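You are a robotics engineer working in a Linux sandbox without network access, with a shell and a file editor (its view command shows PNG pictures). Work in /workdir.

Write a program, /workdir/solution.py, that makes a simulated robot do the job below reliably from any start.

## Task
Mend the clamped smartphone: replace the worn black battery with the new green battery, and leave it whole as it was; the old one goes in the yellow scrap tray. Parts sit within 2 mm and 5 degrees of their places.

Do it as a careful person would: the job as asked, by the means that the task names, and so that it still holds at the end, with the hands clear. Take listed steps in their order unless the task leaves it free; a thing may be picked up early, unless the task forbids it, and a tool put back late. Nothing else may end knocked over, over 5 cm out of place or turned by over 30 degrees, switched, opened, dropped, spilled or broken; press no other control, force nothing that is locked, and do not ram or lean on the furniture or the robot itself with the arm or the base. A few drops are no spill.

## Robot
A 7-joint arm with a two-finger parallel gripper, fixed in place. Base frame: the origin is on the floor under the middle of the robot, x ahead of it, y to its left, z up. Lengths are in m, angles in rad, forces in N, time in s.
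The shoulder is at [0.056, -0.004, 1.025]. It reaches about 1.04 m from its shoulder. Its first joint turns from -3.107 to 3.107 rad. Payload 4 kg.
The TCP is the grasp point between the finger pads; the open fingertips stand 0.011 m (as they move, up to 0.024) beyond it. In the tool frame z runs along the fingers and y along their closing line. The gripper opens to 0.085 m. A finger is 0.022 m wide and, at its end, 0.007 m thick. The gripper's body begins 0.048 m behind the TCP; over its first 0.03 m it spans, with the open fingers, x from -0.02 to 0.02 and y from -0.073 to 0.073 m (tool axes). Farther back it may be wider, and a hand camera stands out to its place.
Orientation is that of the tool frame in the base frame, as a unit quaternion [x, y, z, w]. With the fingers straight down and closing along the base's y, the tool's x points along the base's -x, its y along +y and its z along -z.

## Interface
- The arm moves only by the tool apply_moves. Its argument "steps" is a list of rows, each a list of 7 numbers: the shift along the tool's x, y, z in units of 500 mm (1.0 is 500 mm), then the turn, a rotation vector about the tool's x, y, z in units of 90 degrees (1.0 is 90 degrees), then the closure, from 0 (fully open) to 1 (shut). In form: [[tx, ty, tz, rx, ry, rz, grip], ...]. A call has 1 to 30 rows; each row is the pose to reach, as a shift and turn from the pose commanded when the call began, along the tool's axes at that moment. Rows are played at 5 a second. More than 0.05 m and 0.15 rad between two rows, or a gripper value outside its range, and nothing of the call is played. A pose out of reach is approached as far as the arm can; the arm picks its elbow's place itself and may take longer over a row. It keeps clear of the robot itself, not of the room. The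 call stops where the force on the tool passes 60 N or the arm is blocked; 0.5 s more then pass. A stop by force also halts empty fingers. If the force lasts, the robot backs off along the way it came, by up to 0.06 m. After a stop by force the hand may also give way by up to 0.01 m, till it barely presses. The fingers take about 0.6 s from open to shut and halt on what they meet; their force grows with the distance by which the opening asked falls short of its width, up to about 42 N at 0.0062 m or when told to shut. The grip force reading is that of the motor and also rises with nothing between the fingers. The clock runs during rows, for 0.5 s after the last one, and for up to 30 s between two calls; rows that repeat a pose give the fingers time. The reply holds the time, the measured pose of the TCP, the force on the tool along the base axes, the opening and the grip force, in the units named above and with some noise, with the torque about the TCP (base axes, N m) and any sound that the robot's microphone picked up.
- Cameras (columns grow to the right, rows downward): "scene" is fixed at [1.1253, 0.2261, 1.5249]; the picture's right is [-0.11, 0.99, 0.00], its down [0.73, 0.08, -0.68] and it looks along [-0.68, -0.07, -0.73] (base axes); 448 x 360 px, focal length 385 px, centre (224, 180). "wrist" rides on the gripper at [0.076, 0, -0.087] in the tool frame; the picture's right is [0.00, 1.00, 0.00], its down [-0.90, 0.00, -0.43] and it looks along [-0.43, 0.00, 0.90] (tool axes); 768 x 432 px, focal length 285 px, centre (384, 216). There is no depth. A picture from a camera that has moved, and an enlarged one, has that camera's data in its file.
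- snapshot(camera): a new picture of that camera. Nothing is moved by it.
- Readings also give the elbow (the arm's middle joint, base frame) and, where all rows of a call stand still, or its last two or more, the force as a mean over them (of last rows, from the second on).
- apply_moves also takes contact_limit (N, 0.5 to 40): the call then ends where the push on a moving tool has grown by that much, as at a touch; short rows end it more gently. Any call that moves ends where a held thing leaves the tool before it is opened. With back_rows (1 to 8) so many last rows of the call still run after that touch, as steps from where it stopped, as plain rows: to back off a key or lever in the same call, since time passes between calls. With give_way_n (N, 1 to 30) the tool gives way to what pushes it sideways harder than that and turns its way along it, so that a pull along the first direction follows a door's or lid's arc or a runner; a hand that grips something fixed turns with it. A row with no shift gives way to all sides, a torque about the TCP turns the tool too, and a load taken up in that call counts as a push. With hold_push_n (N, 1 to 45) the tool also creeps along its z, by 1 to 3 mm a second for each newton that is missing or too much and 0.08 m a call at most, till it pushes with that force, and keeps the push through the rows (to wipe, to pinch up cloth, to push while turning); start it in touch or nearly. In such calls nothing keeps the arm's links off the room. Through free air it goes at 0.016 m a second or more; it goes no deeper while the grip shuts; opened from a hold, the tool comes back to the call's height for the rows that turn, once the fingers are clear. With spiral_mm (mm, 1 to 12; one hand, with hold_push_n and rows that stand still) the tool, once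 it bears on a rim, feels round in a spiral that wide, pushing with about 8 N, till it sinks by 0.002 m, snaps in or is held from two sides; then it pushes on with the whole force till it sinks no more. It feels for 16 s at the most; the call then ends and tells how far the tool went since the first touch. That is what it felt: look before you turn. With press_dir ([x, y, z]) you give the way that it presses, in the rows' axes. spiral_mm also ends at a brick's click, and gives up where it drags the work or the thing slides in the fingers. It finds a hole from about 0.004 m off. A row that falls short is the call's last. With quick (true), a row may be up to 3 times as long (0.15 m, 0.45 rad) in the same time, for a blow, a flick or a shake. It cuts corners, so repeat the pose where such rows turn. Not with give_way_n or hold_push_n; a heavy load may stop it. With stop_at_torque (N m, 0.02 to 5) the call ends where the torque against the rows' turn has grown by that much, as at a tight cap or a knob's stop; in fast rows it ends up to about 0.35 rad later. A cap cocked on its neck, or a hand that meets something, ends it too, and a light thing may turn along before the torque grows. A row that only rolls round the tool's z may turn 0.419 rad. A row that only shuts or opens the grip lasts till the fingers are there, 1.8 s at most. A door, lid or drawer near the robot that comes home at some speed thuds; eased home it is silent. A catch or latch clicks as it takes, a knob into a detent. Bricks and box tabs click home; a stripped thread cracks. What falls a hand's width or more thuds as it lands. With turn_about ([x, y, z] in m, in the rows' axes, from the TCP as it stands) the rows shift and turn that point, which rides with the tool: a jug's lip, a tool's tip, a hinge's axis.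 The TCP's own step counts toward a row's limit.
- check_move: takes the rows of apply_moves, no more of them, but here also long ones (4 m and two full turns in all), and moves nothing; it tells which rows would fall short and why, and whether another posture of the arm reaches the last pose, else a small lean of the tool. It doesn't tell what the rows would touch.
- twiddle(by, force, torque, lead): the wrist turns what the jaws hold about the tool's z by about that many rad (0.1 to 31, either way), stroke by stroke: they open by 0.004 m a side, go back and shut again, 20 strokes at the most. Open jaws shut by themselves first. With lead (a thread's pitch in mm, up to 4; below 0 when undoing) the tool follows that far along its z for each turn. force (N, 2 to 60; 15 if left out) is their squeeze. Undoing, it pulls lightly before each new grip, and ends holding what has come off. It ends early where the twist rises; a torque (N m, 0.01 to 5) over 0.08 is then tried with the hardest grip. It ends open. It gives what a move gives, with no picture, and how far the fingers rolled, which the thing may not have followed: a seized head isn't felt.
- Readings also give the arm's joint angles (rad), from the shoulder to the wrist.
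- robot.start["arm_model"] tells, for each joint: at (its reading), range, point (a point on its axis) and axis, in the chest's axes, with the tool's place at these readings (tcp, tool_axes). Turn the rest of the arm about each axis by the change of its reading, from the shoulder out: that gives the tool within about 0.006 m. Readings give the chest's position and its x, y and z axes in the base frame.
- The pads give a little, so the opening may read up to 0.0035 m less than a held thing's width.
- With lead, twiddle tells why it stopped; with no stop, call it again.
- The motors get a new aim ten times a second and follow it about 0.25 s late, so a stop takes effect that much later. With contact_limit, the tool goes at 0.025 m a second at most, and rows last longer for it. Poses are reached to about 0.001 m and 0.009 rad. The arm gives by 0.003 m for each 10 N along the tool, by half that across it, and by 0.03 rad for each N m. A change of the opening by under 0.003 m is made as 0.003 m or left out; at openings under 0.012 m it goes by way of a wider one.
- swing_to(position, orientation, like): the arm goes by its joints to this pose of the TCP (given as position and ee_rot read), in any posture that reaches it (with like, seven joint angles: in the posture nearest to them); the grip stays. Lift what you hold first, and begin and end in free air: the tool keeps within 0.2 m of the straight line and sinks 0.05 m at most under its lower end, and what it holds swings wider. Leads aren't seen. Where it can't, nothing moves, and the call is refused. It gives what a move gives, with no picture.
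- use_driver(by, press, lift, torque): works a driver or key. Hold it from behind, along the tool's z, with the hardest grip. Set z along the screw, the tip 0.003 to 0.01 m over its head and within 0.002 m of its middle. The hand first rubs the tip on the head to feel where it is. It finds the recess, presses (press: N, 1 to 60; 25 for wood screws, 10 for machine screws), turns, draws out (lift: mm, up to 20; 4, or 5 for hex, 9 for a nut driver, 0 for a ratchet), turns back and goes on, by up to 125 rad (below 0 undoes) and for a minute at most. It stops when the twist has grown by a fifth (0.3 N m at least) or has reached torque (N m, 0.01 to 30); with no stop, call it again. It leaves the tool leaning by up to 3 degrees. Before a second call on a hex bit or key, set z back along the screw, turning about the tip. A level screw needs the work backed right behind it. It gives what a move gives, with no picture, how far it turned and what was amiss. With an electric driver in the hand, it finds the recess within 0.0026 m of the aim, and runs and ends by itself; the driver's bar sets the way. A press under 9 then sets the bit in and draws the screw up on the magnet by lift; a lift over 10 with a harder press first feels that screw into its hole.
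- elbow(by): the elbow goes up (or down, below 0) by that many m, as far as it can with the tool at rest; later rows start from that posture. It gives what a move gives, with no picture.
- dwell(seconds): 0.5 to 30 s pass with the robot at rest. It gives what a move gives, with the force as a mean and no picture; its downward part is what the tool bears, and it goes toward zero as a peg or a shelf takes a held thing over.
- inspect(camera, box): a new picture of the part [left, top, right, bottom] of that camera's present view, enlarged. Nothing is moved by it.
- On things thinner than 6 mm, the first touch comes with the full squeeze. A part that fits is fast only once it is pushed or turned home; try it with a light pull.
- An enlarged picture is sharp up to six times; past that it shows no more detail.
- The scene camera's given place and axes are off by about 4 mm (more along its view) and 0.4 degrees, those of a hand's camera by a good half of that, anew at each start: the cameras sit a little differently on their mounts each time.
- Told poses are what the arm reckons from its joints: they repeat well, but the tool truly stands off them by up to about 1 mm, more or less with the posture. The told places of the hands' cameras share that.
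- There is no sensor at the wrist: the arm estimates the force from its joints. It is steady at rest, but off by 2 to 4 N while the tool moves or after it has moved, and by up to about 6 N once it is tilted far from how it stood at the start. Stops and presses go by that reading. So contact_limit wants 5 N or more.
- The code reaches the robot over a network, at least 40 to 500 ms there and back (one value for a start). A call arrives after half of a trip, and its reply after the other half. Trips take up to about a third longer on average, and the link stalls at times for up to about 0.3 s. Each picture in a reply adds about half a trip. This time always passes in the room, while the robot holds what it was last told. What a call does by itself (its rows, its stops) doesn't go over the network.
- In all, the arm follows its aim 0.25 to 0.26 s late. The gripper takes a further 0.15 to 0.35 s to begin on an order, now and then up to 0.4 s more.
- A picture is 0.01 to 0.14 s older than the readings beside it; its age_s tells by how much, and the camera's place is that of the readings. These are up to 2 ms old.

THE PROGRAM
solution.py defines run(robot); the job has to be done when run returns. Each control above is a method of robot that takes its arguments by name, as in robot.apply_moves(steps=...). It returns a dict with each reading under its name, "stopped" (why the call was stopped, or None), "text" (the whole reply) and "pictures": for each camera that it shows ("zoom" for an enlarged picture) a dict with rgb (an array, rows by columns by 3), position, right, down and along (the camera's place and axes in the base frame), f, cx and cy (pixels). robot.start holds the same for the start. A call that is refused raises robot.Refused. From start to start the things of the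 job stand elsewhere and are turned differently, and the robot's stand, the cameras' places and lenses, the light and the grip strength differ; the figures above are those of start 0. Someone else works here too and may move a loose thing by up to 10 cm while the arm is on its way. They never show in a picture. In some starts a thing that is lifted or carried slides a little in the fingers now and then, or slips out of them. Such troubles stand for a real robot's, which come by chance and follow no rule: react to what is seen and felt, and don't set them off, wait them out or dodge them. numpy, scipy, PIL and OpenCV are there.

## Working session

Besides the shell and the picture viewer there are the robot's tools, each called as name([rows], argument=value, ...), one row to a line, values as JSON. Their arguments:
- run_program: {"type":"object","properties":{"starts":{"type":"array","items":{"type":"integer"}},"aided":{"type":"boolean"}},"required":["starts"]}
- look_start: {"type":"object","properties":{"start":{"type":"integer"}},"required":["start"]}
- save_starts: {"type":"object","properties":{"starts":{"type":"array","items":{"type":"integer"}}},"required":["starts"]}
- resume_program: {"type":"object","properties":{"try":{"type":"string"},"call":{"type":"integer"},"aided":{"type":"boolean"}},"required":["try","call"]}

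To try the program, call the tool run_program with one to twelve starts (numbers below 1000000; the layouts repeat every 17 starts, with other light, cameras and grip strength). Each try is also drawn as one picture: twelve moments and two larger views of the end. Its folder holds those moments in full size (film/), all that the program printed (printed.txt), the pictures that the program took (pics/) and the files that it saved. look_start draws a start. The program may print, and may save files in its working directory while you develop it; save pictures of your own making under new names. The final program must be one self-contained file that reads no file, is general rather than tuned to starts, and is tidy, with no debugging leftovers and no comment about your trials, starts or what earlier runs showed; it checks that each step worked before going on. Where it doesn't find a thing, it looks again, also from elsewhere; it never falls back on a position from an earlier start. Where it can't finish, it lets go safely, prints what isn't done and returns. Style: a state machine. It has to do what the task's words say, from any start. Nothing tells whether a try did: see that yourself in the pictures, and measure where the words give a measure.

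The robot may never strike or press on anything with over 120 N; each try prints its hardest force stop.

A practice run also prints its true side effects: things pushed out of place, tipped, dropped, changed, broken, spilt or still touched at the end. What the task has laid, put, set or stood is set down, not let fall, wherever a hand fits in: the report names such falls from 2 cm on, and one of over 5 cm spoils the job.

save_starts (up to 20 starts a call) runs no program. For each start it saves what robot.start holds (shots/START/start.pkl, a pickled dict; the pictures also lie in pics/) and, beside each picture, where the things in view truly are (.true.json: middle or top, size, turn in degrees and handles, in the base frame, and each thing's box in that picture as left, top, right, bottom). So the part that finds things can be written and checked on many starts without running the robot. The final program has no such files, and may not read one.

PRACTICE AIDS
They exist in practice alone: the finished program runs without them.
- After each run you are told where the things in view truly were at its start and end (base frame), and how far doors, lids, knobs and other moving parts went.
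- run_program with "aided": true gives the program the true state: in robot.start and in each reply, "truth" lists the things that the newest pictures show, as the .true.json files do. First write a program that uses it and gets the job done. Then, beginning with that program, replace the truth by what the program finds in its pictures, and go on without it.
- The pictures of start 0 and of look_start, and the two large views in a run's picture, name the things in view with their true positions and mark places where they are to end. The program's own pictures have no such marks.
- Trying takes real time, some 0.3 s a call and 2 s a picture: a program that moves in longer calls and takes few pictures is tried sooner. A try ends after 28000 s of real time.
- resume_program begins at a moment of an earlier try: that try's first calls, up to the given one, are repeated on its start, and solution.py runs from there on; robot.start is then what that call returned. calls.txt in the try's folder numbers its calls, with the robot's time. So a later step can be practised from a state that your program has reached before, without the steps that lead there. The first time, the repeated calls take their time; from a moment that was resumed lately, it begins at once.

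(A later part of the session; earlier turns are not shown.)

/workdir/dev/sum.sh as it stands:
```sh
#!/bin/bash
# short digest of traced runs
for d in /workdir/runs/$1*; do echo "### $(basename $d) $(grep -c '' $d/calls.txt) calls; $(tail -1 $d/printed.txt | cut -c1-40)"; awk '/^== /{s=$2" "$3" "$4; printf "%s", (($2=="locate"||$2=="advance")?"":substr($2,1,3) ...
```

run_program(starts=[2,3,4,8,10,15], aided=true)

```text
start 2: the program ran to its end; ended at 420 s after 380 calls; force stops 0; side effects: none; picture: runs/022_start2/film.png
truly, at the start (base frame, m): new green battery middle [0.674, 0.343, 0.771], turned -44.0 degrees; phone back cover middle [0.527, 0.442, 0.797], turned -45.0 degrees; yellow scrap tray top [0.715, 0.239, 0.766], turned -45.0 degrees; scrap tray middle [0.715, 0.239, 0.772], turned -45.0 degrees
truly, at the end (base frame, m): phone back cover middle [0.527, 0.442, 0.797], turned -45.0 degrees; worn black battery middle [0.716, 0.238, 0.768], turned -45.0 degrees; yellow scrap tray top [0.716, 0.239, 0.766], turned -45.0 degrees; scrap tray middle [0.716, 0.239, 0.772], turned -45.0 degrees; phone leaflet middle [0.868, 0.095, 0.829], turned -44.0 degrees; screen cloth middle [0.99, 0.28, 0.761], its own corners [[0.883, 0.279, 0.761], [0.99, 0.177, 0.761], [1.094, 0.281, 0.761], [0.987, 0.383, 0.761]], 100% lying open; water bottle cap middle [1.078, 0.167, 0.927], turned -45.0 degrees; water bottle middle [1.078, 0.167, 0.846], turned -45.0 degrees; UV lamp drawer middle [0.98, 0.535, 0.78], slid to 0.0 (shut 0.0, open 0.165); UV curing lamp middle [1.004, 0.559, 0.812], turned -45.0 degrees
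truly, parts that move: tester charge key slides from 0 (shut) to 1 (open) mm: -0 at the start, -0 to -0 on the way, -0 at the end; battery tester switch turns from -14 (shut) to 14 (open) degrees: -14 at the start, -14 to -14 on the way, -14 at the end; warming plate dial turns from 0 (shut) to 180 (open) degrees: 0 at the start, 0 to 0 on the way, 0 at the end; tester contact lid turns from 0 (shut) to 105 (open) degrees: -0 at the start, -0 to -0 on the way, -0 at the end; UV lamp drawer slides from 0 (shut) to 165 (open) mm: 0 at the start, 0 to 0 on the way, 0 at the end; UV lamp start key slides from 0 (shut) to 1 (open) mm: -0 at the start, -0 to -0 on the way, -0 at the end; bit case lid turns from 0 (shut) to 120 (open) degrees: -0 at the start, -0 to -0 on the way, -0 at the end
Done: the new battery is in, the phone is whole, the worn battery is in the scrap tray.

start 3: the program ran to its end; ended at 359 s after 295 calls; force stops 0; side effects: none; picture: runs/022_start3/film.png
truly, at the start (base frame, m): new green battery middle [0.451, 0.349, 0.768], turned -64.0 degrees; phone back cover middle [0.35, 0.477, 0.797], turned -45.0 degrees; yellow scrap tray top [0.545, 0.285, 0.766], turned -47.0 degrees; scrap tray middle [0.545, 0.285, 0.772], turned -47.0 degrees; phone leaflet middle [0.696, 0.134, 0.829], turned -45.0 degrees; screen cloth middle [0.814, 0.316, 0.761], its own corners [[0.706, 0.314, 0.761], [0.813, 0.212, 0.761], [0.917, 0.316, 0.761], [0.81, 0.418, 0.761]], 100% lying open
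truly, at the end (base frame, m): new green battery middle [0.451, 0.349, 0.768], turned -64.0 degrees; battery connector middle [0.335, 0.492, 0.791], turned -45.0 degrees; charging coil plate middle [0.381, 0.468, 0.794], turned -44.0 degrees; phone back cover middle [0.209, 0.604, 0.773], turned -135.0 degrees; worn black battery middle [0.362, 0.466, 0.788], turned -45.0 degrees; yellow scrap tray top [0.545, 0.285, 0.766], turned -47.0 degrees; white phone middle [0.35, 0.718, 0.764], turned 45.0 degrees; scrap tray middle [0.545, 0.285, 0.772], turned -47.0 degrees; tester charge key middle [0.586, 0.642, 0.786], slid to -0.0 (shut 0.0, open 0.001); warming plate switch middle [0.489, 0.779, 0.797], turned to -14.0 degrees (shut -14.0, open 14.0); warming plate dial middle [0.445, 0.813, 0.797], turned to 0.0 degrees (shut 0.0, open 180.0); charger lead middle [0.36, 0.833, 0.762]; battery tester middle [0.647, 0.725, 0.799], turned -45.0 degrees; screen warming plate middle [0.495, 0.891, 0.806], turned -45.0 degrees
truly, parts that move: tester charge key slides from 0 (shut) to 1 (open) mm: -0 at the start, -0 to -0 on the way, -0 at the end; battery tester switch turns from -14 (shut) to 14 (open) degrees: -14 at the start, -14 to -14 on the way, -14 at the end; tester contact lid turns from 0 (shut) to 105 (open) degrees: -0 at the start, -0 to -0 on the way, -0 at the end; warming plate switch turns from -14 (shut) to 14 (open) degrees: -14 at the start, -14 to -14 on the way, -14 at the end; warming plate dial turns from 0 (shut) to 180 (open) degrees: 0 at the start, 0 to 0 on the way, 0 at the end; UV lamp drawer slides from 0 (shut) to 165 (open) mm: 0 at the start, 0 to 0 on the way, 0 at the end; UV lamp start key slides from 0 (shut) to 1 (open) mm: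 -0 at the start, -0 to -0 on the way, -0 at the end
coil plate: the fingers did not close on it
coil plate: the fingers did not close on it
coil plate: the fingers did not close on it
coil plate: the fingers did not close on it
coil plate: the fingers did not close on it
coil plate: the fingers did not close on it
coil plate: the fingers did not close on it
Not done: the coil plate is not taken off and laid aside.
Not done: the connector is not taken off and laid aside.
Not done: the worn battery is not put in the scrap tray.
Not done: the new battery is not pressed home in the phone.
Not done: the connector is not pressed home in the phone.
Not done: the coil plate is not pressed home in the phone.
Not done: the back cover is not pressed home in the phone.

start 4: the program ran to its end; ended at 654 s after 554 calls; force stops 0; side effects: none; picture: runs/022_start4/film.png
truly, at the start (base frame, m): new green battery middle [0.491, 0.295, 0.769], turned -45.0 degrees; phone back cover middle [0.385, 0.442, 0.797], turned -45.0 degrees; yellow scrap tray top [0.566, 0.235, 0.766], turned -46.0 degrees; white phone middle [0.385, 0.683, 0.764], turned 45.0 degrees; scrap tray middle [0.566, 0.235, 0.772], turned -46.0 degrees
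truly, at the end (base frame, m): new green battery middle [0.491, 0.295, 0.769], turned -45.0 degrees; battery connector middle [0.3, 0.528, 0.764], turned -45.0 degrees; charging coil plate middle [0.174, 0.603, 0.77], turned -135.0 degrees; phone back cover middle [0.223, 0.548, 0.773], turned -135.0 degrees; worn black battery middle [0.527, 0.35, 0.771], turned -45.0 degrees; yellow scrap tray top [0.566, 0.235, 0.766], turned -46.0 degrees; scrap tray middle [0.566, 0.235, 0.772], turned -46.0 degrees; battery tester switch middle [0.648, 0.578, 0.786], turned to -14.0 degrees (shut -14.0, open 14.0); UV lamp start key middle [0.838, 0.432, 0.842], slid to -0.0 (shut 0.0, open 0.001); phone leaflet middle [0.723, 0.088, 0.829], turned -46.0 degrees; screen cloth middle [0.849, 0.28, 0.761], its own corners [[0.741, 0.278, 0.761], [0.848, 0.177, 0.761], [0.952, 0.281, 0.761], [0.845, 0.383, 0.761]], 100% lying open; UV lamp drawer middle [0.838, 0.535, 0.78], slid to 0.0 (shut 0.0, open 0.165); white phone middle [0.385, 0.683, 0.764], turned 45.0 degrees; battery tester middle [0.682, 0.69, 0.799], turned -45.0 degrees; tester contact lid middle [0.693, 0.701, 0.834], turned to -0.0 degrees (shut 0.0, open 105.0); UV curing lamp middle [0.862, 0.559, 0.812], turned -45.0 degrees
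truly, parts that move: battery tester switch turns from -14 (shut) to 14 (open) degrees: -14 at the start, -14 to -14 on the way, -14 at the end; warming plate switch turns from -14 (shut) to 14 (open) degrees: -14 at the start, -14 to -14 on the way, -14 at the end; warming plate dial turns from 0 (shut) to 180 (open) degrees: 0 at the start, 0 to 0 on the way, 0 at the end; tester contact lid turns from 0 (shut) to 105 (open) degrees: -0 at the start, -0 to -0 on the way, -0 at the end; tester charge key slides from 0 (shut) to 1 (open) mm: -0 at the start, -0 to -0 on the way, -0 at the end; UV lamp start key slides from 0 (shut) to 1 (open) mm: -0 at the start, -0 to -0 on the way, -0 at the end; UV lamp drawer slides from 0 (shut) to 165 (open) mm: 0 at the start, 0 to 0 on the way, 0 at the end; bit case lid turns from 0 (shut) to 120 (open) degrees: -0 at the start, -0 to -0 on the way, -0 at the end
Not done: the worn battery is not put in the scrap tray.
Not done: the new battery is not pressed home in the phone.
Not done: the connector is not pressed home in the phone.
Not done: the coil plate is not pressed home in the phone.
Not done: the back cover is not pressed home in the phone.

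start 8: the program ran to its end; ended at 491 s after 432 calls; force stops 0; side effects: none; picture: runs/022_start8/film.png
truly, at the start (base frame, m): new green battery middle [0.615, 0.258, 0.764], turned -44.0 degrees; phone back cover middle [0.527, 0.371, 0.797], turned -45.0 degrees; yellow scrap tray top [0.698, 0.163, 0.766], turned -48.0 degrees
truly, at the end (base frame, m): phone back cover middle [0.527, 0.371, 0.797], turned -45.0 degrees; worn black battery middle [0.698, 0.163, 0.768], turned -48.0 degrees; yellow scrap tray top [0.698, 0.163, 0.766], turned -48.0 degrees; scrap tray middle [0.698, 0.163, 0.772], turned -48.0 degrees; phone leaflet middle [0.873, 0.028, 0.829], turned -45.0 degrees; screen cloth middle [0.991, 0.209, 0.761], its own corners [[0.883, 0.207, 0.761], [0.99, 0.106, 0.761], [1.094, 0.21, 0.761], [0.987, 0.312, 0.761]], 100% lying open; battery tester switch middle [0.79, 0.507, 0.786], turned to -14.0 degrees (shut -14.0, open 14.0); water bottle cap middle [1.078, 0.095, 0.927], turned -45.0 degrees; water bottle middle [1.078, 0.095, 0.846], turned -45.0 degrees; tester charge key middle [0.763, 0.535, 0.786], slid to -0.0 (shut 0.0, open 0.001); UV lamp drawer middle [0.98, 0.464, 0.78], slid to 0.0 (shut 0.0, open 0.165)
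truly, parts that move: tester charge key slides from 0 (shut) to 1 (open) mm: -0 at the start, -0 to -0 on the way, -0 at the end; battery tester switch turns from -14 (shut) to 14 (open) degrees: -14 at the start, -14 to -14 on the way, -14 at the end; warming plate switch turns from -14 (shut) to 14 (open) degrees: -14 at the start, -14 to -14 on the way, -14 at the end; UV lamp drawer slides from 0 (shut) to 165 (open) mm: 0 at the start, 0 to 0 on the way, 0 at the end
connector: the fingers did not close on it
coil plate: the fingers came down on something
Done: the new battery is in, the phone is whole, the worn battery is in the scrap tray.

start 10: the program ran to its end; ended at 475 s after 406 calls; force stops 0; side effects: none; picture: runs/022_start10/film.png
truly, at the start (base frame, m): new green battery middle [0.544, 0.313, 0.769], turned -48.0 degrees; phone back cover middle [0.456, 0.442, 0.797], turned -45.0 degrees; yellow scrap tray top [0.646, 0.248, 0.766], turned -43.0 degrees
truly, at the end (base frame, m): phone back cover middle [0.456, 0.442, 0.797], turned -45.0 degrees; worn black battery middle [0.653, 0.256, 0.768], turned -52.0 degrees; yellow scrap tray top [0.646, 0.248, 0.766], turned -43.0 degrees; scrap tray middle [0.646, 0.248, 0.772], turned -43.0 degrees; phone leaflet middle [0.803, 0.099, 0.829], turned -45.0 degrees; screen cloth middle [0.92, 0.28, 0.761], its own corners [[0.812, 0.278, 0.761], [0.919, 0.177, 0.761], [1.023, 0.281, 0.761], [0.916, 0.383, 0.761]], 100% lying open; water bottle cap middle [1.008, 0.167, 0.927], turned -45.0 degrees; water bottle middle [1.008, 0.167, 0.846], turned -45.0 degrees; UV lamp drawer middle [0.909, 0.535, 0.78], slid to 0.0 (shut 0.0, open 0.165); UV curing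 lamp middle [0.933, 0.559, 0.812], turned -45.0 degrees
truly, parts that move: tester charge key slides from 0 (shut) to 1 (open) mm: -0 at the start, -0 to -0 on the way, -0 at the end; battery tester switch turns from -14 (shut) to 14 (open) degrees: -14 at the start, -14 to -14 on the way, -14 at the end; warming plate switch turns from -14 (shut) to 14 (open) degrees: -14 at the start, -14 to -14 on the way, -14 at the end; tester contact lid turns from 0 (shut) to 105 (open) degrees: -0 at the start, -0 to -0 on the way, -0 at the end; UV lamp drawer slides from 0 (shut) to 165 (open) mm: 0 at the start, 0 to 0 on the way, 0 at the end; UV lamp start key slides from 0 (shut) to 1 (open) mm: -0 at the start, -0 to -0 on the way, -0 at the end
worn battery: it slipped out of the fingers
Done: the new battery is in, the phone is whole, the worn battery is in the scrap tray.

start 15: the program ran to its end; ended at 442 s after 399 calls; force stops 0; side effects: none; picture: runs/022_start15/film.png
truly, at the start (base frame, m): new green battery middle [0.653, 0.352, 0.768], turned -54.0 degrees; phone back cover middle [0.562, 0.478, 0.797], turned -45.0 degrees; yellow scrap tray top [0.736, 0.273, 0.766], turned -39.0 degrees
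truly, at the end (base frame, m): phone back cover middle [0.562, 0.478, 0.797], turned -45.0 degrees; worn black battery middle [0.737, 0.272, 0.768], turned -39.0 degrees; yellow scrap tray top [0.736, 0.273, 0.766], turned -39.0 degrees; scrap tray middle [0.736, 0.273, 0.772], turned -39.0 degrees; phone leaflet middle [0.909, 0.134, 0.829], turned -45.0 degrees; screen cloth middle [1.026, 0.316, 0.761], its own corners [[0.918, 0.314, 0.761], [1.025, 0.212, 0.761], [1.129, 0.316, 0.761], [1.022, 0.418, 0.761]], 100% lying open; water bottle cap middle [1.114, 0.202, 0.927], turned -45.0 degrees; water bottle middle [1.114, 0.202, 0.846], turned -45.0 degrees
truly, parts that move: tester charge key slides from 0 (shut) to 1 (open) mm: -0 at the start, -0 to -0 on the way, -0 at the end; battery tester switch turns from -14 (shut) to 14 (open) degrees: -14 at the start, -14 to -14 on the way, -14 at the end; UV lamp start key slides from 0 (shut) to 1 (open) mm: -0 at the start, -0 to -0 on the way, -0 at the end; UV lamp drawer slides from 0 (shut) to 165 (open) mm: 0 at the start, 0 to 0 on the way, 0 at the end
Done: the new battery is in, the phone is whole, the worn battery is in the scrap tray.
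```

```bash
cd /workdir && dev/sum.sh 022; cat /tmp/pl.out; grep -v "     fit" runs/022_start3/trace.txt | sed -n '1,110p' | cut -c1-170
```

```text
### 022_start10 406 calls; Done: the new battery is in, the phone i
surbc ASIDE grawb lifwb laywb [it slipped out of the fingers] recwb {miss worn} granb lifnb laynb granb lifnb insnb prenb CLOSE 
### 022_start15 399 calls; Done: the new battery is in, the phone i
surbc ASIDE grawb lifwb laywb granb lifnb laynb granb lifnb insnb prenb CLOSE 
### 022_start2 380 calls; Done: the new battery is in, the phone i
surbc ASIDE grawb lifwb laywb granb lifnb insnb prenb CLOSE 
### 022_start3 295 calls; Not done: the back cover is not pressed 
surbc grabc lifbc laybc gracp [the fingers did not close on it] reccp gracp lifcp laycp gracp [the fingers did not close on it] reccp gracp [the fingers did not close on it] reccp gracp lifcp {unseen} laycp gracp lifcp laycp gracp lifcp laycp gracp [the fingers did not close on it] reccp gracp [the fingers did not close on it] reccp gracp [the fingers did not close on it] reccp gracp [the fingers did not close on it] reccp gracp lifcp laycp 
### 022_start4 554 calls; Not done: the back cover is not pressed 
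surbc ASIDE grawb lifwb laywb grawb lifwb laywb grawb lifwb laywb grawb lifwb laywb grawb lifwb laywb grawb lifwb laywb grawb lifwb laywb grawb lifwb laywb grawb lifwb laywb grawb lifwb laywb grawb lifwb laywb grawb lifwb laywb 
### 022_start8 432 calls; Done: the new battery is in, the phone i
surbc grabc lifbc laybc gracp lifcp laycp gract [the fingers did not close on it] recct gract lifct layct grawb lifwb laywb granb lifnb laynb granb lifnb insnb prenb gract lifct insct prect gracp [the fingers came down on something] reccp gracp lifcp inscp precp grabc lifbc insbc prebc 
s0 off [-0.    1.88 21.25] roll -5.7 yaw 0 open 51.75 score 3.60 0.5s
s1 off [18.33  0.   22.91] roll 0.0 yaw 0 open 51.75 score 3.85 0.4s
s4 off [ 0.   -0.97 21.94] roll 2.9 yaw -0 open 51.75 score 4.23 0.4s
s5 off [ 0.   -1.85 20.96] roll 5.7 yaw -0 open 51.75 score 3.89 0.5s
s6 PUSH (array([119.52, -37.34,  24.59]), array([2.14, 9.26, 0.  ])) 1.3s
s8 off [-22.26   0.    22.34] roll -0.0 yaw -0 open 51.75 score 3.73 0.1s
s9 PUSH (array([193.38,  -6.13,  24.59]), array([-9.22, -2.3 , -0.  ])) 1.4s
s10 off [ 0.   -0.96 21.73] roll 2.9 yaw -0 open 51.75 score 4.25 0.4s
s11 off [-22.26  -0.    22.44] roll 0.0 yaw 0 open 51.75 score 3.73 0.1s
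s12 off [-0.  -0.  22.4] roll 0.0 yaw 0 open 51.75 score 4.40 0.4s
s15 off [ 0.   -0.   22.89] roll 0.0 yaw 0 open 51.75 score 4.40 0.4s
s14 off [ 0.    0.   22.34] roll 0.0 yaw 0 open 51.75 score 4.40 0.1s
k1 PUSH None 0.8s
k2 PUSH (array([115.42, -24.6 ,  25.59]), array([25.42, -2.05, -0.  ])) 4.6s
k3 PUSH (array([120.5 , -30.  ,  24.59]), array([25.5,  0. ,  0. ])) 4.4s
k4 off [ 0.    0.   23.84] roll 0.0 yaw 0 open 47.25 score 3.15 0.1s
k5 PUSH (array([133.5 , -21.  ,  24.59]), array([19.5,  0. ,  0. ])) 4.5s
k6 PUSH (array([196.5 , -21.5 ,  24.59]), array([-14.5,   0. ,   0. ])) 1.0s
[145.56 -10.14   0.     0.     0.   -14.45]
[164.69  -6.41   0.     0.     0.    -3.14]
{'g': 38, 't': 2, 'p': 58, 'x': 2}
== survey back cover t=0.0 call=1
    mv (346.9 476.6 1004.5 | 0.1 -0.0 -30.7) e [ 0.2  0.2 -0.2] F [-1 -2 -3] w 85.1 gf 0
      TRUE new green battery (451.0 349.0 762.0 | 0.0 0.0 -64.0) tilt 7
      TRUE phone back cover (350.0 477.0 786.0 | 0.0 0.0 -45.0) tilt 0
      TRUE scrap tray (545.0 285.0 762.0 | 0.0 0.0 -47.0) tilt 0
    mv (-0.5 0.2 193.9 | -0.2 0.2 -0.1) e [-0.4  0.2 -0.1] F [ 1 -2 -3] w 85.1 gf 0
    mv (-19.6 -19.4 109.3 | -0.1 -0.0 -90.2) e [0.3 0.4 0.2] F [-1 -2 -1] w 85.1 gf 0
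    mv (60.7 -20.2 108.8 | -0.2 0.1 -89.9) e [ 0.5 -0.1 -0.2] F [-1 -3 -3] w 85.1 gf 0
    mv (20.5 -69.4 109.3 | 0.3 -0.1 0.3) e [0.4 0.4 0.2] F [ 1 -3 -2] w 85.1 gf 0
    mv (10.2 19.5 109.0 | -0.2 -0.1 0.0) e [ 0.1 -0.3 -0. ] F [ 1 -2 -3] w 85.1 gf 0
    mv (5.6 3.8 84.7 | -0.0 -0.3 0.0) e [0.4 0.1 0.3] F [ 2 -2 -3] w 0.0 gf 32
    mv (5.5 3.7 84.4 | -0.2 -0.2 0.0) e [0.4 0.  0. ] F [ 2 -3 -3] w 0.0 gf 31
    mv (5.4 4.1 65.9 | -0.2 -0.2 0.0) e [0.2 0.4 0. ] F [ 0 -4  0] w 0.0 gf 31 stopped in row 13: the force on the tool changed by as much as was ask
  lowered gap -2.48
    mv (5.4 3.6 95.4 | -0.0 -0.3 0.0) e [ 0.2 -0.1 -0.5] F [ 2 -3 -1] w 0.0 gf 31
== locate back cover t=27.3 call=23
    mv (0.5 -0.4 149.7 | 0.1 -0.3 -0.0) e [ 0.3 -0.3 -0.2] F [ 0 -4 -2] w 85.8 gf 0
    mv (199.0 0.6 150.0 | 0.1 -0.1 -0.0) e [-0.7  0.5 -0. ] F [ 0 -4 -2] w 85.1 gf 0
    mv (273.8 -48.8 95.0 | 0.1 -0.1 -0.0) e [-0. -0. -0.] F [ 0 -3 -3] w 85.1 gf 0
    mv (274.4 1.1 95.8 | 0.1 -0.1 -0.0) e [ 0.4 -0.1  0.5] F [ 0 -1 -2] w 85.1 gf 0
  measured scrap tray (273.7 1.1 -0.0 | -0.0 0.0 -1.9)
    mv (0.8 -0.6 150.5 | 0.1 -0.3 -0.0) e [ 0.6 -0.4  0.3] F [ 2 -2 -2] w 85.1 gf 0
    mv (166.2 -70.7 94.6 | -0.3 0.1 -0.0) e [ 0.3  0.1 -0.3] F [ 1 -2 -2] w 85.1 gf 0
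    mv (165.9 -20.5 94.6 | -0.2 0.2 -0.0) e [ 0.1  0.2 -0.3] F [-1 -3  0] w 85.1 gf 0
  measured new battery (162.6 -20.5 3.6 | -7.1 -1.4 -19.2)
    mv (-0.5 -49.7 113.6 | -0.1 -0.0 -0.0) e [-0.4  0.2 -0.3] F [ 0 -2 -3] w 85.1 gf 0
    mv (-0.2 0.3 113.6 | -0.2 0.2 -0.0) e [-0.2  0.2 -0.3] F [ 2 -4 -2] w 85.1 gf 0
  measured back cover (0.1 -0.3 24.1 | 0.2 -0.3 -0.1)
== grasp back cover t=52.2 call=47
    mv (3.9 -0.4 80.5 | 0.1 0.0 -0.0) e [-0.2 -0.   0.5] F [ 0 -2 -2] w 43.7 gf 0
    mv (3.8 -0.2 72.4 | 0.0 -0.1 -0.0) e [-0.3  0.2  0.1] F [ 0 -3  0] w 43.7 gf 0
    mv (3.9 -0.3 72.5 | 0.1 0.0 -0.0) e [-0.1  0.1  0.2] F [ 0 -3  0] w 43.7 gf 0
    mv (4.2 -0.4 58.4 | 0.0 -0.1 -0.0) e [0.  0.  0.3] F [ 1 -2 -3] w 43.7 gf 0
    mv (4.3 -4.2 58.8 | -0.6 -0.1 -0.0) e [ 0.1 -3.8  0.7] F [-5 -8  0] w 35.3 gf 17
    mv (4.3 -4.2 58.8 | -0.6 -0.1 -0.0) e [ 0.1 -3.8  0.7] F [-5 -9  2] w 35.3 gf 24
  held True part (0.3 -1.2 23.9 | -0.3 -0.6 -1.0) offset [ 0.51 -3.2   0.59] [ 0.2  0.5 -1. ]
== lift back cover t=62.2 call=55
    mv (4.4 -4.3 58.8 | -0.6 -0.0 -0.0) e [ 0.2 -3.9 -5.3] F [-4 -6 -8] w 35.3 gf 23
    mv (4.2 0.3 69.9 | 0.1 0.1 -0.0) e [ 0.   0.5 -0.2] F [-1 -3 -2] w 35.3 gf 23 heard: pop
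      TRUE phone back cover (4.4 0.2 34.6 | 0.0 0.0 -0.0) tilt 1
  held True part (0.1 5.0 36.0 | 0.7 -0.0 -0.1) offset [ 0.14 -3.97  0.21] [ 0.6  0.1 -0.1]
== lay back cover t=66.3 call=59
    mv (4.4 -0.1 75.9 | 0.1 0.0 -0.0) e [0.3 0.1 0.3] F [-1 -3 -2] w 35.3 gf 24
    mv (-184.4 -14.3 76.0 | -0.2 0.6 -89.9) e [-0.3 -0.1  0.3] F [ 1 -3 -3] w 35.3 gf 23
    mv (-183.6 -14.0 46.4 | -0.4 0.7 -89.8) e [ 0.2  0.1 -0. ] F [ 1 -2 -1] w 35.3 gf 22
      TRUE phone back cover (-184.4 -14.6 5.6 | -0.0 -0.0 -90.0) tilt 2
  held True part (-179.8 -10.1 8.4 | -1.9 -0.5 -90.0) offset [ 0.87 -4.51  3.93] [-0.3  1.8 -0.2]
    mv (-183.7 -14.5 46.9 | 1.5 1.3 -89.8) e [0.8 0.3 0.5] F [ 1 -3 -2] w 35.3 gf 23
    mv (-183.9 -14.5 38.9 | 1.5 1.3 -89.8) e [0.6 0.4 0. ] F [ 1 -3 -1] w 35.3 gf 24 stopped in row 8: the force on the tool changed by as much as was aske
  lowered gap 0.71
    mv (-183.9 -14.5 38.8 | 1.5 1.3 -89.8) e [ 0.6  0.4 -0.1] F [ 1 -2 -1] w 42.3 gf 0
    mv (-184.5 -15.9 57.9 | 1.5 1.3 -89.8) e [ 0.  -0.7 -0.7] F [ 2 -3 -2] w 42.3 gf 0
== locate back cover t=79.3 call=68
    mv (-183.9 -15.7 93.9 | 1.5 1.3 -89.8) e [ 0.6 -0.6 -1.1] F [ 1 -4 -2] w 42.3 gf 0
    mv (-179.8 -60.3 94.8 | 0.0 -0.1 -0.0) e [-0.2 -0.5 -0.2] F [ 2 -3 -3] w 84.7 gf 0
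      TRUE phone back cover (-184.4 -14.6 -0.4 | -0.0 -0.0 -90.0) tilt 0
    mv (-179.1 -9.6 94.4 | 0.0 -0.1 -0.2) e [ 0.3 -0.  -0.4] F [ 0 -4 -4] w 84.7 gf 0
  measured back cover (-188.3 -10.0 -0.7 | 0.0 0.2 -89.9)
== advance back cover t=86.8 call=75
== locate coil plate t=86.8 call=75
    mv (28.8 -50.4 118.8 | 0.1 0.1 -0.2) e [-0.2 -0.3 -0.2] F [ 1 -2 -3] w 84.7 gf 0
      TRUE battery connector (-16.1 -4.7 26.6 | 0.0 0.0 -0.0) tilt 0
      TRUE charging coil plate (33.4 -4.8 28.6 | 0.0 0.0 -0.0) tilt 0
      TRUE worn black battery (22.1 -4.8 23.6 | 0.0 0.0 -0.0) tilt 0
    mv (28.6 0.8 118.4 | -0.2 -0.1 0.4) e [-0.3  0.5 -0.4] F [ 0 -1  0] w 84.7 gf 0
  measured coil plate (29.0 -0.4 29.1 | -0.0 -0.4 -0.2)
== grasp coil plate t=92.5 call=81
    mv (28.6 -0.5 79.8 | 0.0 -0.1 0.3) e [-0.4 -0.1 -0.2] F [ 0 -4 -2] w 64.0 gf 0
    mv (28.7 -0.3 60.8 | 0.0 -0.1 0.3) e [-0.3  0.1  0.4] F [ 0 -3 -1] w 64.0 gf 0
    mv (28.9 -0.5 60.9 | 0.0 -0.1 0.3) e [-0.1 -0.1  0.5] F [ 0 -3 -1] w 64.0 gf 0
    mv (28.6 -0.1 47.8 | -0.1 -0.0 0.3) e [-0.5  0.2  1.6] F [-2 -3  1] w 64.4 gf 1
    mv (28.7 -0.2 47.3 | -0.2 -0.1 0.3) e [-0.4  0.2  2.2] F [-2 -3  2] w 64.4 gf 1
    mv (28.7 -0.3 47.4 | -0.1 -0.1 0.3) e [-0.4  0.   0.1] F [-2 -3  0] w 64.0 gf 0
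    mv (28.5 -1.5 51.1 | -0.5 0.0 -0.2) e [-0.6 -1.2  3.8] F [-3 -6  4] w 54.9 gf 3
    mv (28.5 -0.5 53.5 | -0.0 0.0 -0.3) e [-0.6 -0.2  6.2] F [-2 -4  6] w 44.4 gf 2
!! MISHAP the fingers did not close on it
== recover coil plate t=105.1 call=89
    mv (29.0 0.1 70.3 | 0.0 -0.1 -0.3) e [0. 0. 0.] F [ 0 -3 -2] w 47.6 gf 0 stopped in row 4: the held thing left the tool; the commanded pose is 
    mv (29.3 -0.5 77.6 | 0.0 -0.1 -0.3) e [ 0.2 -0.2  0.3] F [ 0 -3 -2] w 47.6 gf 0
== locate coil plate t=107.2 call=91
    mv (29.0 -0.0 95.1 | 0.0 -0.1 -0.3) e [-0.1  0.3  0.1] F [-2 -3 -3] w 47.6 gf 0
    mv (29.6 -50.0 119.7 | 0.1 0.0 0.3) e [0.4 0.3 0.4] F [ 1 -5 -3] w 85.1 gf 0
    mv (29.2 -0.4 118.3 | -0.2 -0.1 0.3) e [ 0.1  0.  -0.6] F [ 1 -2 -4] w 85.1 gf 0
  measured coil plate (29.3 -0.2 29.0 | -0.0 -0.5 -0.1)
== grasp coil plate t=112.5 call=98
    mv (29.4 -0.7 80.1 | 0.0 -0.1 -0.2) e [ 0.1 -0.5  0.1] F [ 0 -2 -2] w 64.4 gf 0
    mv (29.4 -0.3 60.5 | 0.0 -0.1 -0.2) e [ 0.1 -0.1  0.6] F [ 1 -2 -1] w 64.4 gf 0
    mv (29.5 -0.5 60.2 | 0.0 -0.1 -0.2) e [ 0.2 -0.3  0.3] F [ 0 -2 -1] w 64.4 gf 0
    mv (29.0 -0.3 46.1 | -0.1 -0.0 -0.2) e [-0.3 -0.3  0.3] F [ 1 -3 -1] w 64.4 gf 0
    mv (28.7 -4.1 46.6 | -0.6 -0.0 -0.0) e [-0.5 -4.1  0.8] F [-4 -8  0] w 56.0 gf 17
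    mv (28.7 -4.1 46.7 | -0.6 -0.0 -0.0) e [-0.5 -4.1  0.9] F [-4 -8  1] w 56.0 gf 30
  held True part (29.6 -0.5 28.5 | 0.1 0.1 0.0) offset [-0.91 -3.68  0.82] [ 0.7 -0.   0.1]
== lift coil plate t=124.7 call=106
    mv (28.8 -4.2 46.7 | -0.7 0.1 -0.0) e [-0.5 -4.2 -5.1] F [-2 -5 -9] w 56.0 gf 30
    mv (29.2 0.2 57.9 | 0.1 0.3 -0.0) e [-0.   0.1  0.1] F [ 0 -3 -2] w 56.0 gf 30 heard: pop
      TRUE charging coil plate (34.1 0.2 39.6 | 0.0 0.0 -0.0) tilt 1
  held True part (30.0 4.4 39.3 | 0.6 0.4 -0.1) offset [-0.82 -4.2   1.09] [ 0.6 -0.2 -0.1]
== lay coil plate t=129.5 call=110
    mv (29.4 0.3 49.8 | -0.1 0.1 -0.0) e [0.2 0.2 0. ] F [ 0 -2 -1] w 56.0 gf 30 stopped in row 7: the force on the tool changed by as much as was aske
    mv (29.3 0.4 49.8 | -0.0 0.1 -0.0) e [0.  0.4 0. ] F [ 0 -2 -1] w 56.0 gf 30 stopped in row 4: the force on the tool changed by as much as was aske
  lowered gap 51.99
    mv (29.3 0.4 49.8 | -0.0 0.1 -0.0) e [0.  0.4 0. ] F [ 0 -2 -2] w 62.6 gf 0
    mv (29.1 -0.2 69.4 | -0.0 0.1 -0.0) e [-0.1 -0.1 -0.3] F [ 1 -2 -4] w 62.6 gf 0
== locate coil plate t=135.9 call=114
    mv (29.4 0.1 94.9 | -0.0 0.1 -0.0) e [ 0.2  0.1 -0.1] F [ 1 -3 -3] w 62.6 gf 0
    mv (30.2 -45.8 121.0 | -0.0 0.1 -0.0) e [ 0.2 -0.4 -0.2] F [ 1 -5 -2] w 84.7 gf 0
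      TRUE charging coil plate (34.1 0.2 28.6 | 0.0 0.0 -0.0) tilt 3
    mv (29.6 5.8 121.4 | -0.0 0.1 -0.0) e [-0.3  0.8  0. ] F [ 1 -3 -2] w 84.7 gf 0
  measured coil plate (29.7 4.3 30.2 | 0.3 -2.4 -0.0)
== grasp coil plate t=141.5 call=121
```

```bash
cd /workdir && awk '/== locate worn/{f=1} f' runs/022_start4/trace.txt | head -90 | cut -c1-170
```

```text
== locate worn battery t=173.7 call=141
    mv (274.0 -68.1 94.9 | 0.1 0.0 0.0) e [ 0.   0.1 -0.1] F [ 0 -1  1] w 85.1 gf 0
    mv (273.9 -17.8 94.9 | -0.1 -0.1 0.0) e [-0.1  0.3 -0.1] F [0 0 0] w 85.1 gf 0
     fit scrap tray 1 (274.0 -18.2 -0.0 | -0.0 0.0 -0.8) -> (273.9 -18.5 -0.0 | -0.0 0.0 -0.8) q 0.90
     fit scrap tray 2 (273.9 -18.5 -0.0 | -0.0 0.0 -0.8) -> (274.0 -18.4 -0.1 | -0.0 0.0 -0.8) q 0.92
     fit scrap tray 1 (274.0 -18.2 -0.0 | 0.0 0.0 180.0) -> (273.9 -18.5 -0.0 | 0.0 -0.0 179.2) q 0.88
     fit scrap tray 2 (273.9 -18.5 -0.0 | 0.0 -0.0 179.2) -> (274.0 -18.4 -0.1 | 0.0 0.0 179.2) q 0.91
     fit scrap tray 1 (274.0 -18.2 -0.0 | 0.0 0.0 -0.0) -> (273.9 -18.5 -0.0 | -0.0 0.0 -0.8) q 0.90
     fit scrap tray 2 (273.9 -18.5 -0.0 | -0.0 0.0 -0.8) -> (274.0 -18.4 -0.1 | -0.0 0.0 -0.8) q 0.92
     fit scrap tray 1 (274.0 -18.2 -0.0 | 0.0 0.0 165.0) -> (273.9 -18.4 -0.0 | 0.0 -0.0 179.2) q 0.89
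     fit scrap tray 2 (273.9 -18.4 -0.0 | 0.0 -0.0 179.2) -> (274.0 -18.4 -0.1 | 0.0 0.0 179.2) q 0.91
  measured scrap tray (274.0 -18.4 -0.1 | -0.0 0.0 -0.8)
    mv (17.7 -49.5 114.5 | -0.0 -0.3 -0.1) e [0.5 0.3 0.3] F [ 1 -1  1] w 85.1 gf 0
    mv (17.4 -0.3 113.9 | -0.0 -0.3 -0.1) e [ 0.3 -0.2 -0.1] F [ 0 -1  1] w 85.1 gf 0
     fit worn battery 1 (17.0 0.0 24.0 | 0.0 0.0 0.0) -> (17.2 -0.1 24.0 | 0.1 0.3 0.0) q 1.00
     fit worn battery 2 (17.2 -0.1 24.0 | 0.1 0.3 0.0) -> (17.2 -0.1 23.9 | 0.1 0.2 0.0) q 0.98
  measured worn battery (17.2 -0.1 23.9 | 0.1 0.2 0.0)
== grasp worn battery t=188.8 call=153
    mv (17.0 -0.3 80.7 | -0.0 0.1 0.0) e [-0.2 -0.2  0.7] F [0 0 0] w 52.0 gf 0
    mv (16.7 -0.1 61.2 | -0.0 0.1 0.0) e [-0.5 -0.   0.8] F [1 0 0] w 52.0 gf 0
    mv (16.8 -0.3 61.3 | 0.0 0.3 0.0) e [-0.4 -0.2  0.9] F [1 0 0] w 52.0 gf 0
    mv (17.0 -0.3 45.8 | 0.0 0.3 0.0) e [-0.4 -0.3 -0.1] F [ 1 -2  0] w 52.0 gf 0
    mv (16.9 -0.1 46.3 | 0.0 0.3 0.0) e [-0.5 -0.1 -0. ] F [ 1 -2  0] w 52.0 gf 0
    mv (16.9 0.1 46.3 | 0.0 0.3 0.0) e [-0.5  0.1 -0. ] F [ 1 -1  1] w 43.9 gf 16
    mv (16.9 -0.1 46.4 | 0.0 0.3 0.0) e [-0.5 -0.1  0.1] F [ 1 -1  1] w 43.9 gf 43
      TRUE worn black battery (17.1 -0.3 23.7 | 0.0 0.0 -0.0) tilt 0
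     fit worn battery 1 (17.2 -0.1 24.0 | -0.0 -0.0 -0.0) -> (17.6 -0.2 23.6 | -0.0 0.2 0.0) q 0.77
  held True part (17.6 -0.2 23.6 | -0.0 0.2 0.0) offset [-0.78  0.09  0.41] [-0.   0.1 -0. ]
== lift worn battery t=199.6 call=162
    mv (17.0 0.2 53.1 | 0.2 0.2 0.0) e [-0.3  0.2  0.5] F [ 0 -1 -1] w 43.9 gf 43
      TRUE worn black battery (17.1 -0.3 29.7 | 0.0 0.0 -0.0) tilt 0
     fit worn battery 1 (17.8 0.2 30.3 | 0.1 0.1 0.0) -> (17.0 -0.7 29.7 | 0.1 -0.3 0.0) q 0.86
  held True part (16.8 -1.2 29.1 | -0.1 -0.3 0.0) offset [0.14 0.91 1.07] [-0.1  0.5  0. ]
== lay worn battery t=202.6 call=165
    mv (17.0 -0.7 65.2 | 0.2 0.2 0.0) e [-0.3 -0.8  0.5] F [ 2  0 -1] w 43.9 gf 43
    mv (273.6 -17.1 64.3 | 0.1 0.4 -0.8) e [-0.4  0.3 -0.3] F [ 1 -1 -1] w 43.9 gf 43
    mv (273.6 -16.9 51.4 | 0.1 0.3 -0.9) e [-0.6  0.6  0. ] F [ 1 -1 -1] w 43.9 gf 44
      TRUE worn black battery (274.5 -17.4 28.7 | 0.0 0.0 -1.0) tilt 0
     fit scrap tray 1 (254.7 -18.4 0.0 | 0.0 0.0 180.0) -> (254.7 -18.1 -0.0 | 0.0 -0.0 179.7) q 0.42
     fit scrap tray 1 (254.7 -18.1 -0.0 | 0.0 -0.0 179.7) -> (254.7 -18.1 -0.0 | 0.0 -0.0 179.7) q 0.42
     fit scrap tray 1 (254.7 -18.4 0.0 | 0.0 0.0 -0.0) -> (254.7 -18.0 -0.0 | 0.0 -0.0 -0.3) q 0.40
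     fit scrap tray 1 (254.7 -18.0 -0.0 | 0.0 -0.0 -0.3) -> (254.7 -18.0 -0.0 | 0.0 -0.0 -0.3) q 0.40
     fit scrap tray 1 (254.7 -18.4 0.0 | -0.0 -0.0 -165.0) -> (254.7 -18.1 -0.0 | -0.0 0.0 -180.0) q 0.38
     fit scrap tray 1 (254.7 -18.1 -0.0 | -0.0 0.0 -180.0) -> (254.7 -18.2 -0.0 | 0.0 -0.0 179.2) q 0.42
    mv (165.4 35.1 50.4 | 0.2 0.6 -0.1) e [ 0.2 -0.6 -0.2] F [ 0 -1 -1] w 43.9 gf 43
    mv (165.1 35.7 42.3 | 0.3 0.7 -0.1) e [-0.1 -0.2 -0.1] F [ 1 -1  0] w 43.9 gf 43
      TRUE worn black battery (164.9 35.7 19.7 | 0.0 0.0 -0.0) tilt 1
     fit worn battery 1 (164.8 34.9 18.9 | 0.2 0.2 -0.1) -> (164.9 35.8 20.2 | 0.2 0.4 -0.0) q 0.89
  held True part (164.9 35.8 20.6 | 0.2 0.4 -0.0) offset [ 0.   -0.07 -0.23] [-0.1  0.4  0. ]
    mv (164.4 34.8 42.6 | -0.0 0.4 -0.1) e [-0.6 -0.1  0.2] F [ 1 -1 -1] w 43.9 gf 43
    mv (164.3 34.6 29.6 | 0.0 0.3 -0.1) e [-0.7 -0.3  0. ] F [ 0 -1  2] w 43.9 gf 42 stopped in row 10: the force on the tool changed by as much as was ask
  lowered gap 0.47
    mv (164.5 34.8 29.6 | -0.0 0.4 -0.1) e [-0.5 -0.1  0. ] F [ 1 -1  1] w 50.8 gf 0
    mv (164.6 35.3 49.8 | -0.0 0.4 -0.1) e [-0.2  0.2  0.1] F [ 1 -1  0] w 50.8 gf 0
== locate worn battery t=218.7 call=177
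    mv (165.3 34.9 94.7 | -0.0 0.4 -0.1) e [ 0.3 -0.1 -0.2] F [ 0 -2 -1] w 50.8 gf 0
    mv (273.4 -68.4 94.9 | 0.2 0.4 -0.1) e [-0.4  0.  -0.1] F [ 0  0 -1] w 85.1 gf 0
      TRUE worn black battery (164.2 35.0 6.7 | 0.0 0.0 -0.0) tilt 0
    mv (274.1 -17.6 94.4 | -0.2 0.2 -0.1) e [ 0.   0.6 -0.4] F [ 2 -1  1] w 85.1 gf 0
     fit scrap tray 1 (274.0 -18.4 -0.1 | -0.0 0.0 -0.8) -> (274.4 -18.5 -0.1 | -0.0 0.0 -0.9) q 0.94
     fit scrap tray 2 (274.4 -18.5 -0.1 | -0.0 0.0 -0.9) -> (274.4 -18.5 -0.1 | -0.0 0.0 -0.9) q 0.94
  measured scrap tray (274.4 -18.5 -0.1 | -0.0 0.0 -0.9)
    mv (165.3 -15.9 97.0 | 0.0 -0.0 -0.1) e [ 0.7 -0.4 -0.3] F [ 0 -1  1] w 85.1 gf 0
    mv (164.5 34.8 97.8 | 0.0 -0.0 -0.1) e [0.1 0.1 0.2] F [ 2 -2  1] w 85.1 gf 0
     fit worn battery 1 (164.3 34.7 7.5 | -0.1 -0.1 -0.0) -> (164.5 34.7 7.3 | -0.0 0.4 -0.1) q 0.99
     fit worn battery 2 (164.5 34.7 7.3 | -0.0 0.4 -0.1) -> (164.7 34.7 7.0 | -0.3 0.1 -0.1) q 1.00
  measured worn battery (164.7 34.7 7.0 | -0.3 0.1 -0.1)
== grasp worn battery t=232.1 call=190
  plan ('(164.7 34.7 29.2 | -0.0 -0.0 -0.1)', 43.75, np.float64(51.75), np.float64(4.39)) 0.4s
    mv (164.2 34.5 79.8 | 0.0 -0.0 -0.1) e [-0.5 -0.1 -0.2] F [-1  0  0] w 52.4 gf 0
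    mv (164.8 34.1 42.8 | -0.1 -0.0 -0.1) e [ 0.1 -0.6 -0.4] F [ 1 -1  0] w 52.4 gf 0
    mv (164.6 34.3 43.1 | 0.0 -0.0 -0.1) e [-0.  -0.4 -0.1] F [1 0 0] w 52.4 gf 0
    mv (164.6 34.8 29.0 | 0.0 -0.0 -0.1) e [-0.  -0.1 -0.3] F [ 1 -1  1] w 52.4 gf 0
    mv (164.7 34.6 28.9 | 0.0 -0.0 -0.1) e [ 0.  -0.3 -0.4] F [ 1 -1  1] w 43.9 gf 16
    mv (164.7 34.6 29.0 | 0.0 -0.0 -0.1) e [ 0.  -0.3 -0.3] F [ 1 -1  1] w 43.9 gf 44
== lift worn battery t=240.9 call=196
    mv (164.1 34.5 35.2 | 0.0 -0.0 -0.1) e [-0.4 -0.2 -0. ] F [ 1 -1  0] w 43.9 gf 43
      TRUE worn black battery (163.5 34.3 12.7 | 0.0 0.0 -1.0) tilt 1
     fit worn battery 1 (164.0 34.5 13.2 | -0.3 0.1 -0.1) -> (163.7 34.3 13.4 | -0.8 -0.2 -0.5) q 0.90
  held True part (163.7 34.4 13.5 | -0.8 -0.2 -0.5) offset [ 0.41 -0.04 -0.58] [-0.8  0.2 -0.4]
== lay worn battery t=243.6 call=199
    mv (164.9 35.0 49.2 | 0.0 -0.0 -0.1) e [ 0.4  0.3 -0.1] F [ 2 -1  0] w 43.9 gf 43
    mv (274.8 -18.7 50.0 | 0.7 0.4 -0.3) e [-0.1 -0.1  0.2] F [ 0 -1  0] w 43.9 gf 44
      TRUE worn black battery (274.5 -18.8 27.7 | 0.0 0.0 -1.0) tilt 0
     fit scrap tray 1 (258.4 -18.5 0.0 | 0.0 0.0 180.0) -> (258.4 -18.0 -0.0 | -0.0 0.0 179.1) q 0.46
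     fit scrap tray 1 (258.4 -18.0 -0.0 | -0.0 0.0 179.1) -> (258.4 -18.0 -0.0 | -0.0 0.0 179.1) q 0.46
     fit scrap tray 1 (258.4 -18.5 0.0 | 0.0 0.0 -0.0) -> (258.4 -18.0 -0.0 | -0.0 -0.0 -0.8) q 0.46
     fit scrap tray 1 (258.4 -18.0 -0.0 | -0.0 -0.0 -0.8) -> (258.4 -18.0 -0.0 | -0.0 -0.0 -0.8) q 0.46
     fit scrap tray 1 (247.1 -20.1 0.0 | -0.0 -0.0 -172.5) -> (247.1 -17.9 -0.0 | 0.0 0.0 179.3) q 0.41
     fit scrap tray 1 (247.1 -17.9 -0.0 | 0.0 0.0 179.3) -> (247.1 -17.9 -0.0 | 0.0 0.0 179.2) q 0.41
```

```bash
cd /workdir && for s in 3 2 4 8 10 15; do echo "## $s"; awk '/== locate/{exit} /fit back cover 5|TRUE phone|lowered/' runs/022_start$s/trace.txt | cut -c1-190; grep -m1 "TRUE charging" runs/022_start$s/trace.txt; done; awk '/== locate/{exit} /fit /' runs/022_start3/trace.txt | cut -c1-170
```

```text
## 3
      TRUE phone back cover (350.0 477.0 786.0 | 0.0 0.0 -45.0) tilt 0
     fit back cover 5 (-0.0 0.0 24.0 | 0.0 -0.0 -0.0) -> (1.1 3.7 23.3 | 0.0 -0.0 0.1) q 0.66 [2.79 0.2  0.12] [-0.07 -0.17 -0.08]
  lowered gap -2.48
     fit back cover 5 (1.1 3.7 20.9 | 0.0 -0.0 0.1) -> (1.1 3.7 20.9 | 0.0 -0.0 0.1) q 0.66 [ 0.15 -1.1   2.23] [-0.01 -0.04 -0.  ]
      TRUE charging coil plate (33.4 -4.8 28.6 | 0.0 0.0 -0.0) tilt 0
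## 2
      TRUE phone back cover (527.0 442.0 786.0 | 0.0 0.0 -45.0) tilt 0
     fit back cover 5 (0.0 0.0 24.0 | 0.0 0.0 0.0) -> (-2.1 0.9 23.8 | 0.0 -0.0 -0.2) q 0.96 [-0.05 -0.81 -0.99] [ 0.26 -0.03  0.21]
  lowered gap -2.63
     fit back cover 5 (-2.1 0.9 21.1 | 0.0 -0.0 -0.2) -> (-2.1 1.0 21.1 | 0.0 -0.0 -0.2) q 0.96 [ 0.02 -0.99  2.39] [ 0.04 -0.01  0.05]
      TRUE charging coil plate (28.3 0.4 29.1 | 0.0 -0.0 0.1) tilt 0
## 4
      TRUE phone back cover (385.0 442.0 786.0 | 0.0 0.0 -45.0) tilt 0
     fit back cover 5 (-0.0 0.0 24.0 | 0.0 -0.0 -0.0) -> (1.5 2.4 23.6 | 0.0 -0.0 0.3) q 0.98 [0.51 1.06 0.97] [-0.07  0.16 -0.17]
  lowered gap -2.15
     fit back cover 5 (1.5 2.4 21.4 | 0.0 -0.0 0.3) -> (1.5 2.4 21.4 | 0.0 -0.0 0.3) q 0.98 [-0.09 -0.94  1.93] [-0.    0.03 -0.05]
      TRUE charging coil plate (29.1 0.4 28.7 | 0.0 0.0 -0.0) tilt 0
## 8
      TRUE phone back cover (527.0 371.0 786.0 | 0.0 0.0 -45.0) tilt 0
     fit back cover 5 (-0.0 -0.0 24.0 | 0.0 -0.0 -0.0) -> (1.3 0.1 22.7 | 0.0 -0.0 -0.1) q 0.97 [0.07 1.36 1.4 ] [ 0.1  -0.06 -0.08]
  lowered gap -0.76
     fit back cover 5 (1.3 0.1 21.9 | 0.0 -0.0 -0.1) -> (1.3 0.1 21.9 | 0.0 -0.0 -0.1) q 0.97 [-0.   -0.26  0.7 ] [ 0.02  0.   -0.01]
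      TRUE charging coil plate (28.4 0.3 28.7 | 0.0 -0.0 0.1) tilt 0
## 10
      TRUE phone back cover (456.0 442.0 786.0 | 0.0 0.0 -45.0) tilt 0
     fit back cover 5 (0.0 0.0 24.0 | 0.0 0.0 0.0) -> (-0.8 0.7 24.0 | 0.0 -0.0 -0.2) q 0.95 [ 1.6  -0.77 -0.96] [-0.02 -0.2  -0.08]
  lowered gap -0.01
     fit back cover 5 (-0.8 0.7 24.0 | 0.0 -0.0 -0.2) -> (-0.8 0.7 24.0 | 0.0 -0.0 -0.2) q 0.96 [ 0.1  -0.01  0.02] [ 0.   -0.03 -0.01]
      TRUE charging coil plate (28.7 -0.5 29.0 | 0.0 -0.0 0.0) tilt 0
## 15
      TRUE phone back cover (562.0 478.0 786.0 | 0.0 0.0 -45.0) tilt 0
     fit back cover 5 (0.0 0.0 24.0 | 0.0 0.0 0.0) -> (-0.4 -3.8 31.6 | 0.0 0.0 -0.8) q 0.95 [ 1.17 -0.65  0.04] [ 0.   -0.08  0.01]
  lowered gap 3.07
     fit back cover 5 (-0.4 -3.8 34.6 | 0.0 0.0 -0.8) -> (-0.4 -3.8 34.6 | 0.0 0.0 -0.8) q 0.95 [ 0.06  1.32 -2.77] [-0.   -0.02  0.01]
      TRUE charging coil plate (29.3 -0.3 29.3 | 0.0 -0.0 0.2) tilt 0
     fit back cover 1 (347.9 483.8 784.8 | 0.0 0.0 -45.0) -> (346.2 482.2 789.5 | 1.9 -0.6 -45.0) q 0.61
     fit back cover 1 (346.2 482.2 789.5 | 1.9 -0.6 -45.0) -> (346.3 482.2 789.6 | 1.3 -0.5 -45.0) q 0.62
     fit back cover 1 (353.2 489.2 784.8 | 0.0 0.0 -60.0) -> (349.9 492.4 800.0 | 25.2 -0.2 -61.8) q 0.22
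     fit back cover 1 (349.9 492.4 800.0 | 25.2 -0.2 -61.8) -> (350.1 491.0 796.6 | 23.3 -0.7 -63.2) q 0.25
     fit back cover 1 (358.6 489.2 784.8 | 0.0 0.0 -30.0) -> (356.7 488.4 785.2 | -0.9 0.9 -33.6) q 0.22
     fit back cover 1 (356.7 488.4 785.2 | -0.9 0.9 -33.6) -> (355.3 487.1 786.3 | -4.6 2.5 -34.7) q 0.23
     fit back cover 1 (347.9 481.1 734.8 | 0.0 0.0 -52.5) -> (345.6 488.3 771.6 | 12.9 13.4 -42.3) q 0.45
     fit back cover 1 (345.6 488.3 771.6 | 12.9 13.4 -42.3) -> (346.1 484.9 781.7 | 8.5 5.8 -43.7) q 0.43
     fit back cover 1 (361.2 489.2 734.8 | 0.0 0.0 -37.5) -> (348.0 484.1 777.6 | 6.8 1.0 -44.5) q 0.51
     fit back cover 1 (348.0 484.1 777.6 | 6.8 1.0 -44.5) -> (346.3 482.2 789.5 | 1.4 -0.6 -45.0) q 0.65
     fit back cover 1 (369.2 481.1 734.8 | 0.0 0.0 -67.5) -> (365.4 481.6 745.5 | 11.7 -11.5 -68.0) q 0.21
     fit back cover 1 (365.4 481.6 745.5 | 11.7 -11.5 -68.0) -> (365.2 482.0 744.8 | 12.2 -9.9 -68.6) q 0.20
     fit back cover 1 (339.8 481.1 834.8 | 0.0 0.0 -45.0) -> (346.2 482.2 789.8 | 1.6 -0.3 -45.0) q 0.58
     fit back cover 1 (346.2 482.2 789.8 | 1.6 -0.3 -45.0) -> (346.2 482.2 789.6 | 1.3 -0.5 -45.0) q 0.62
     fit back cover 1 (339.8 489.2 834.8 | 0.0 0.0 -60.0) -> (341.6 493.8 823.1 | 18.4 6.9 -58.1) q 0.23
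     fit back cover 1 (341.6 493.8 823.1 | 18.4 6.9 -58.1) -> (340.8 493.8 825.8 | 16.9 7.3 -57.1) q 0.25
     fit back cover 1 (334.5 491.8 834.8 | 0.0 0.0 -37.5) -> (331.4 487.1 831.0 | -12.5 9.7 -43.3) q 0.38
     fit back cover 1 (331.4 487.1 831.0 | -12.5 9.7 -43.3) -> (331.4 487.1 831.1 | -12.5 9.9 -43.3) q 0.38
     fit back cover 5 (-0.0 0.0 24.0 | 0.0 -0.0 -0.0) -> (1.1 3.7 23.3 | 0.0 -0.0 0.1) q 0.66 [2.79 0.2  0.12] [-0.07 -0.17 -0.08]
     fit back cover 5 (1.1 3.7 20.9 | 0.0 -0.0 0.1) -> (1.1 3.7 20.9 | 0.0 -0.0 0.1) q 0.66 [ 0.15 -1.1   2.23] [-0.01 -0.04 -0.  ]
```

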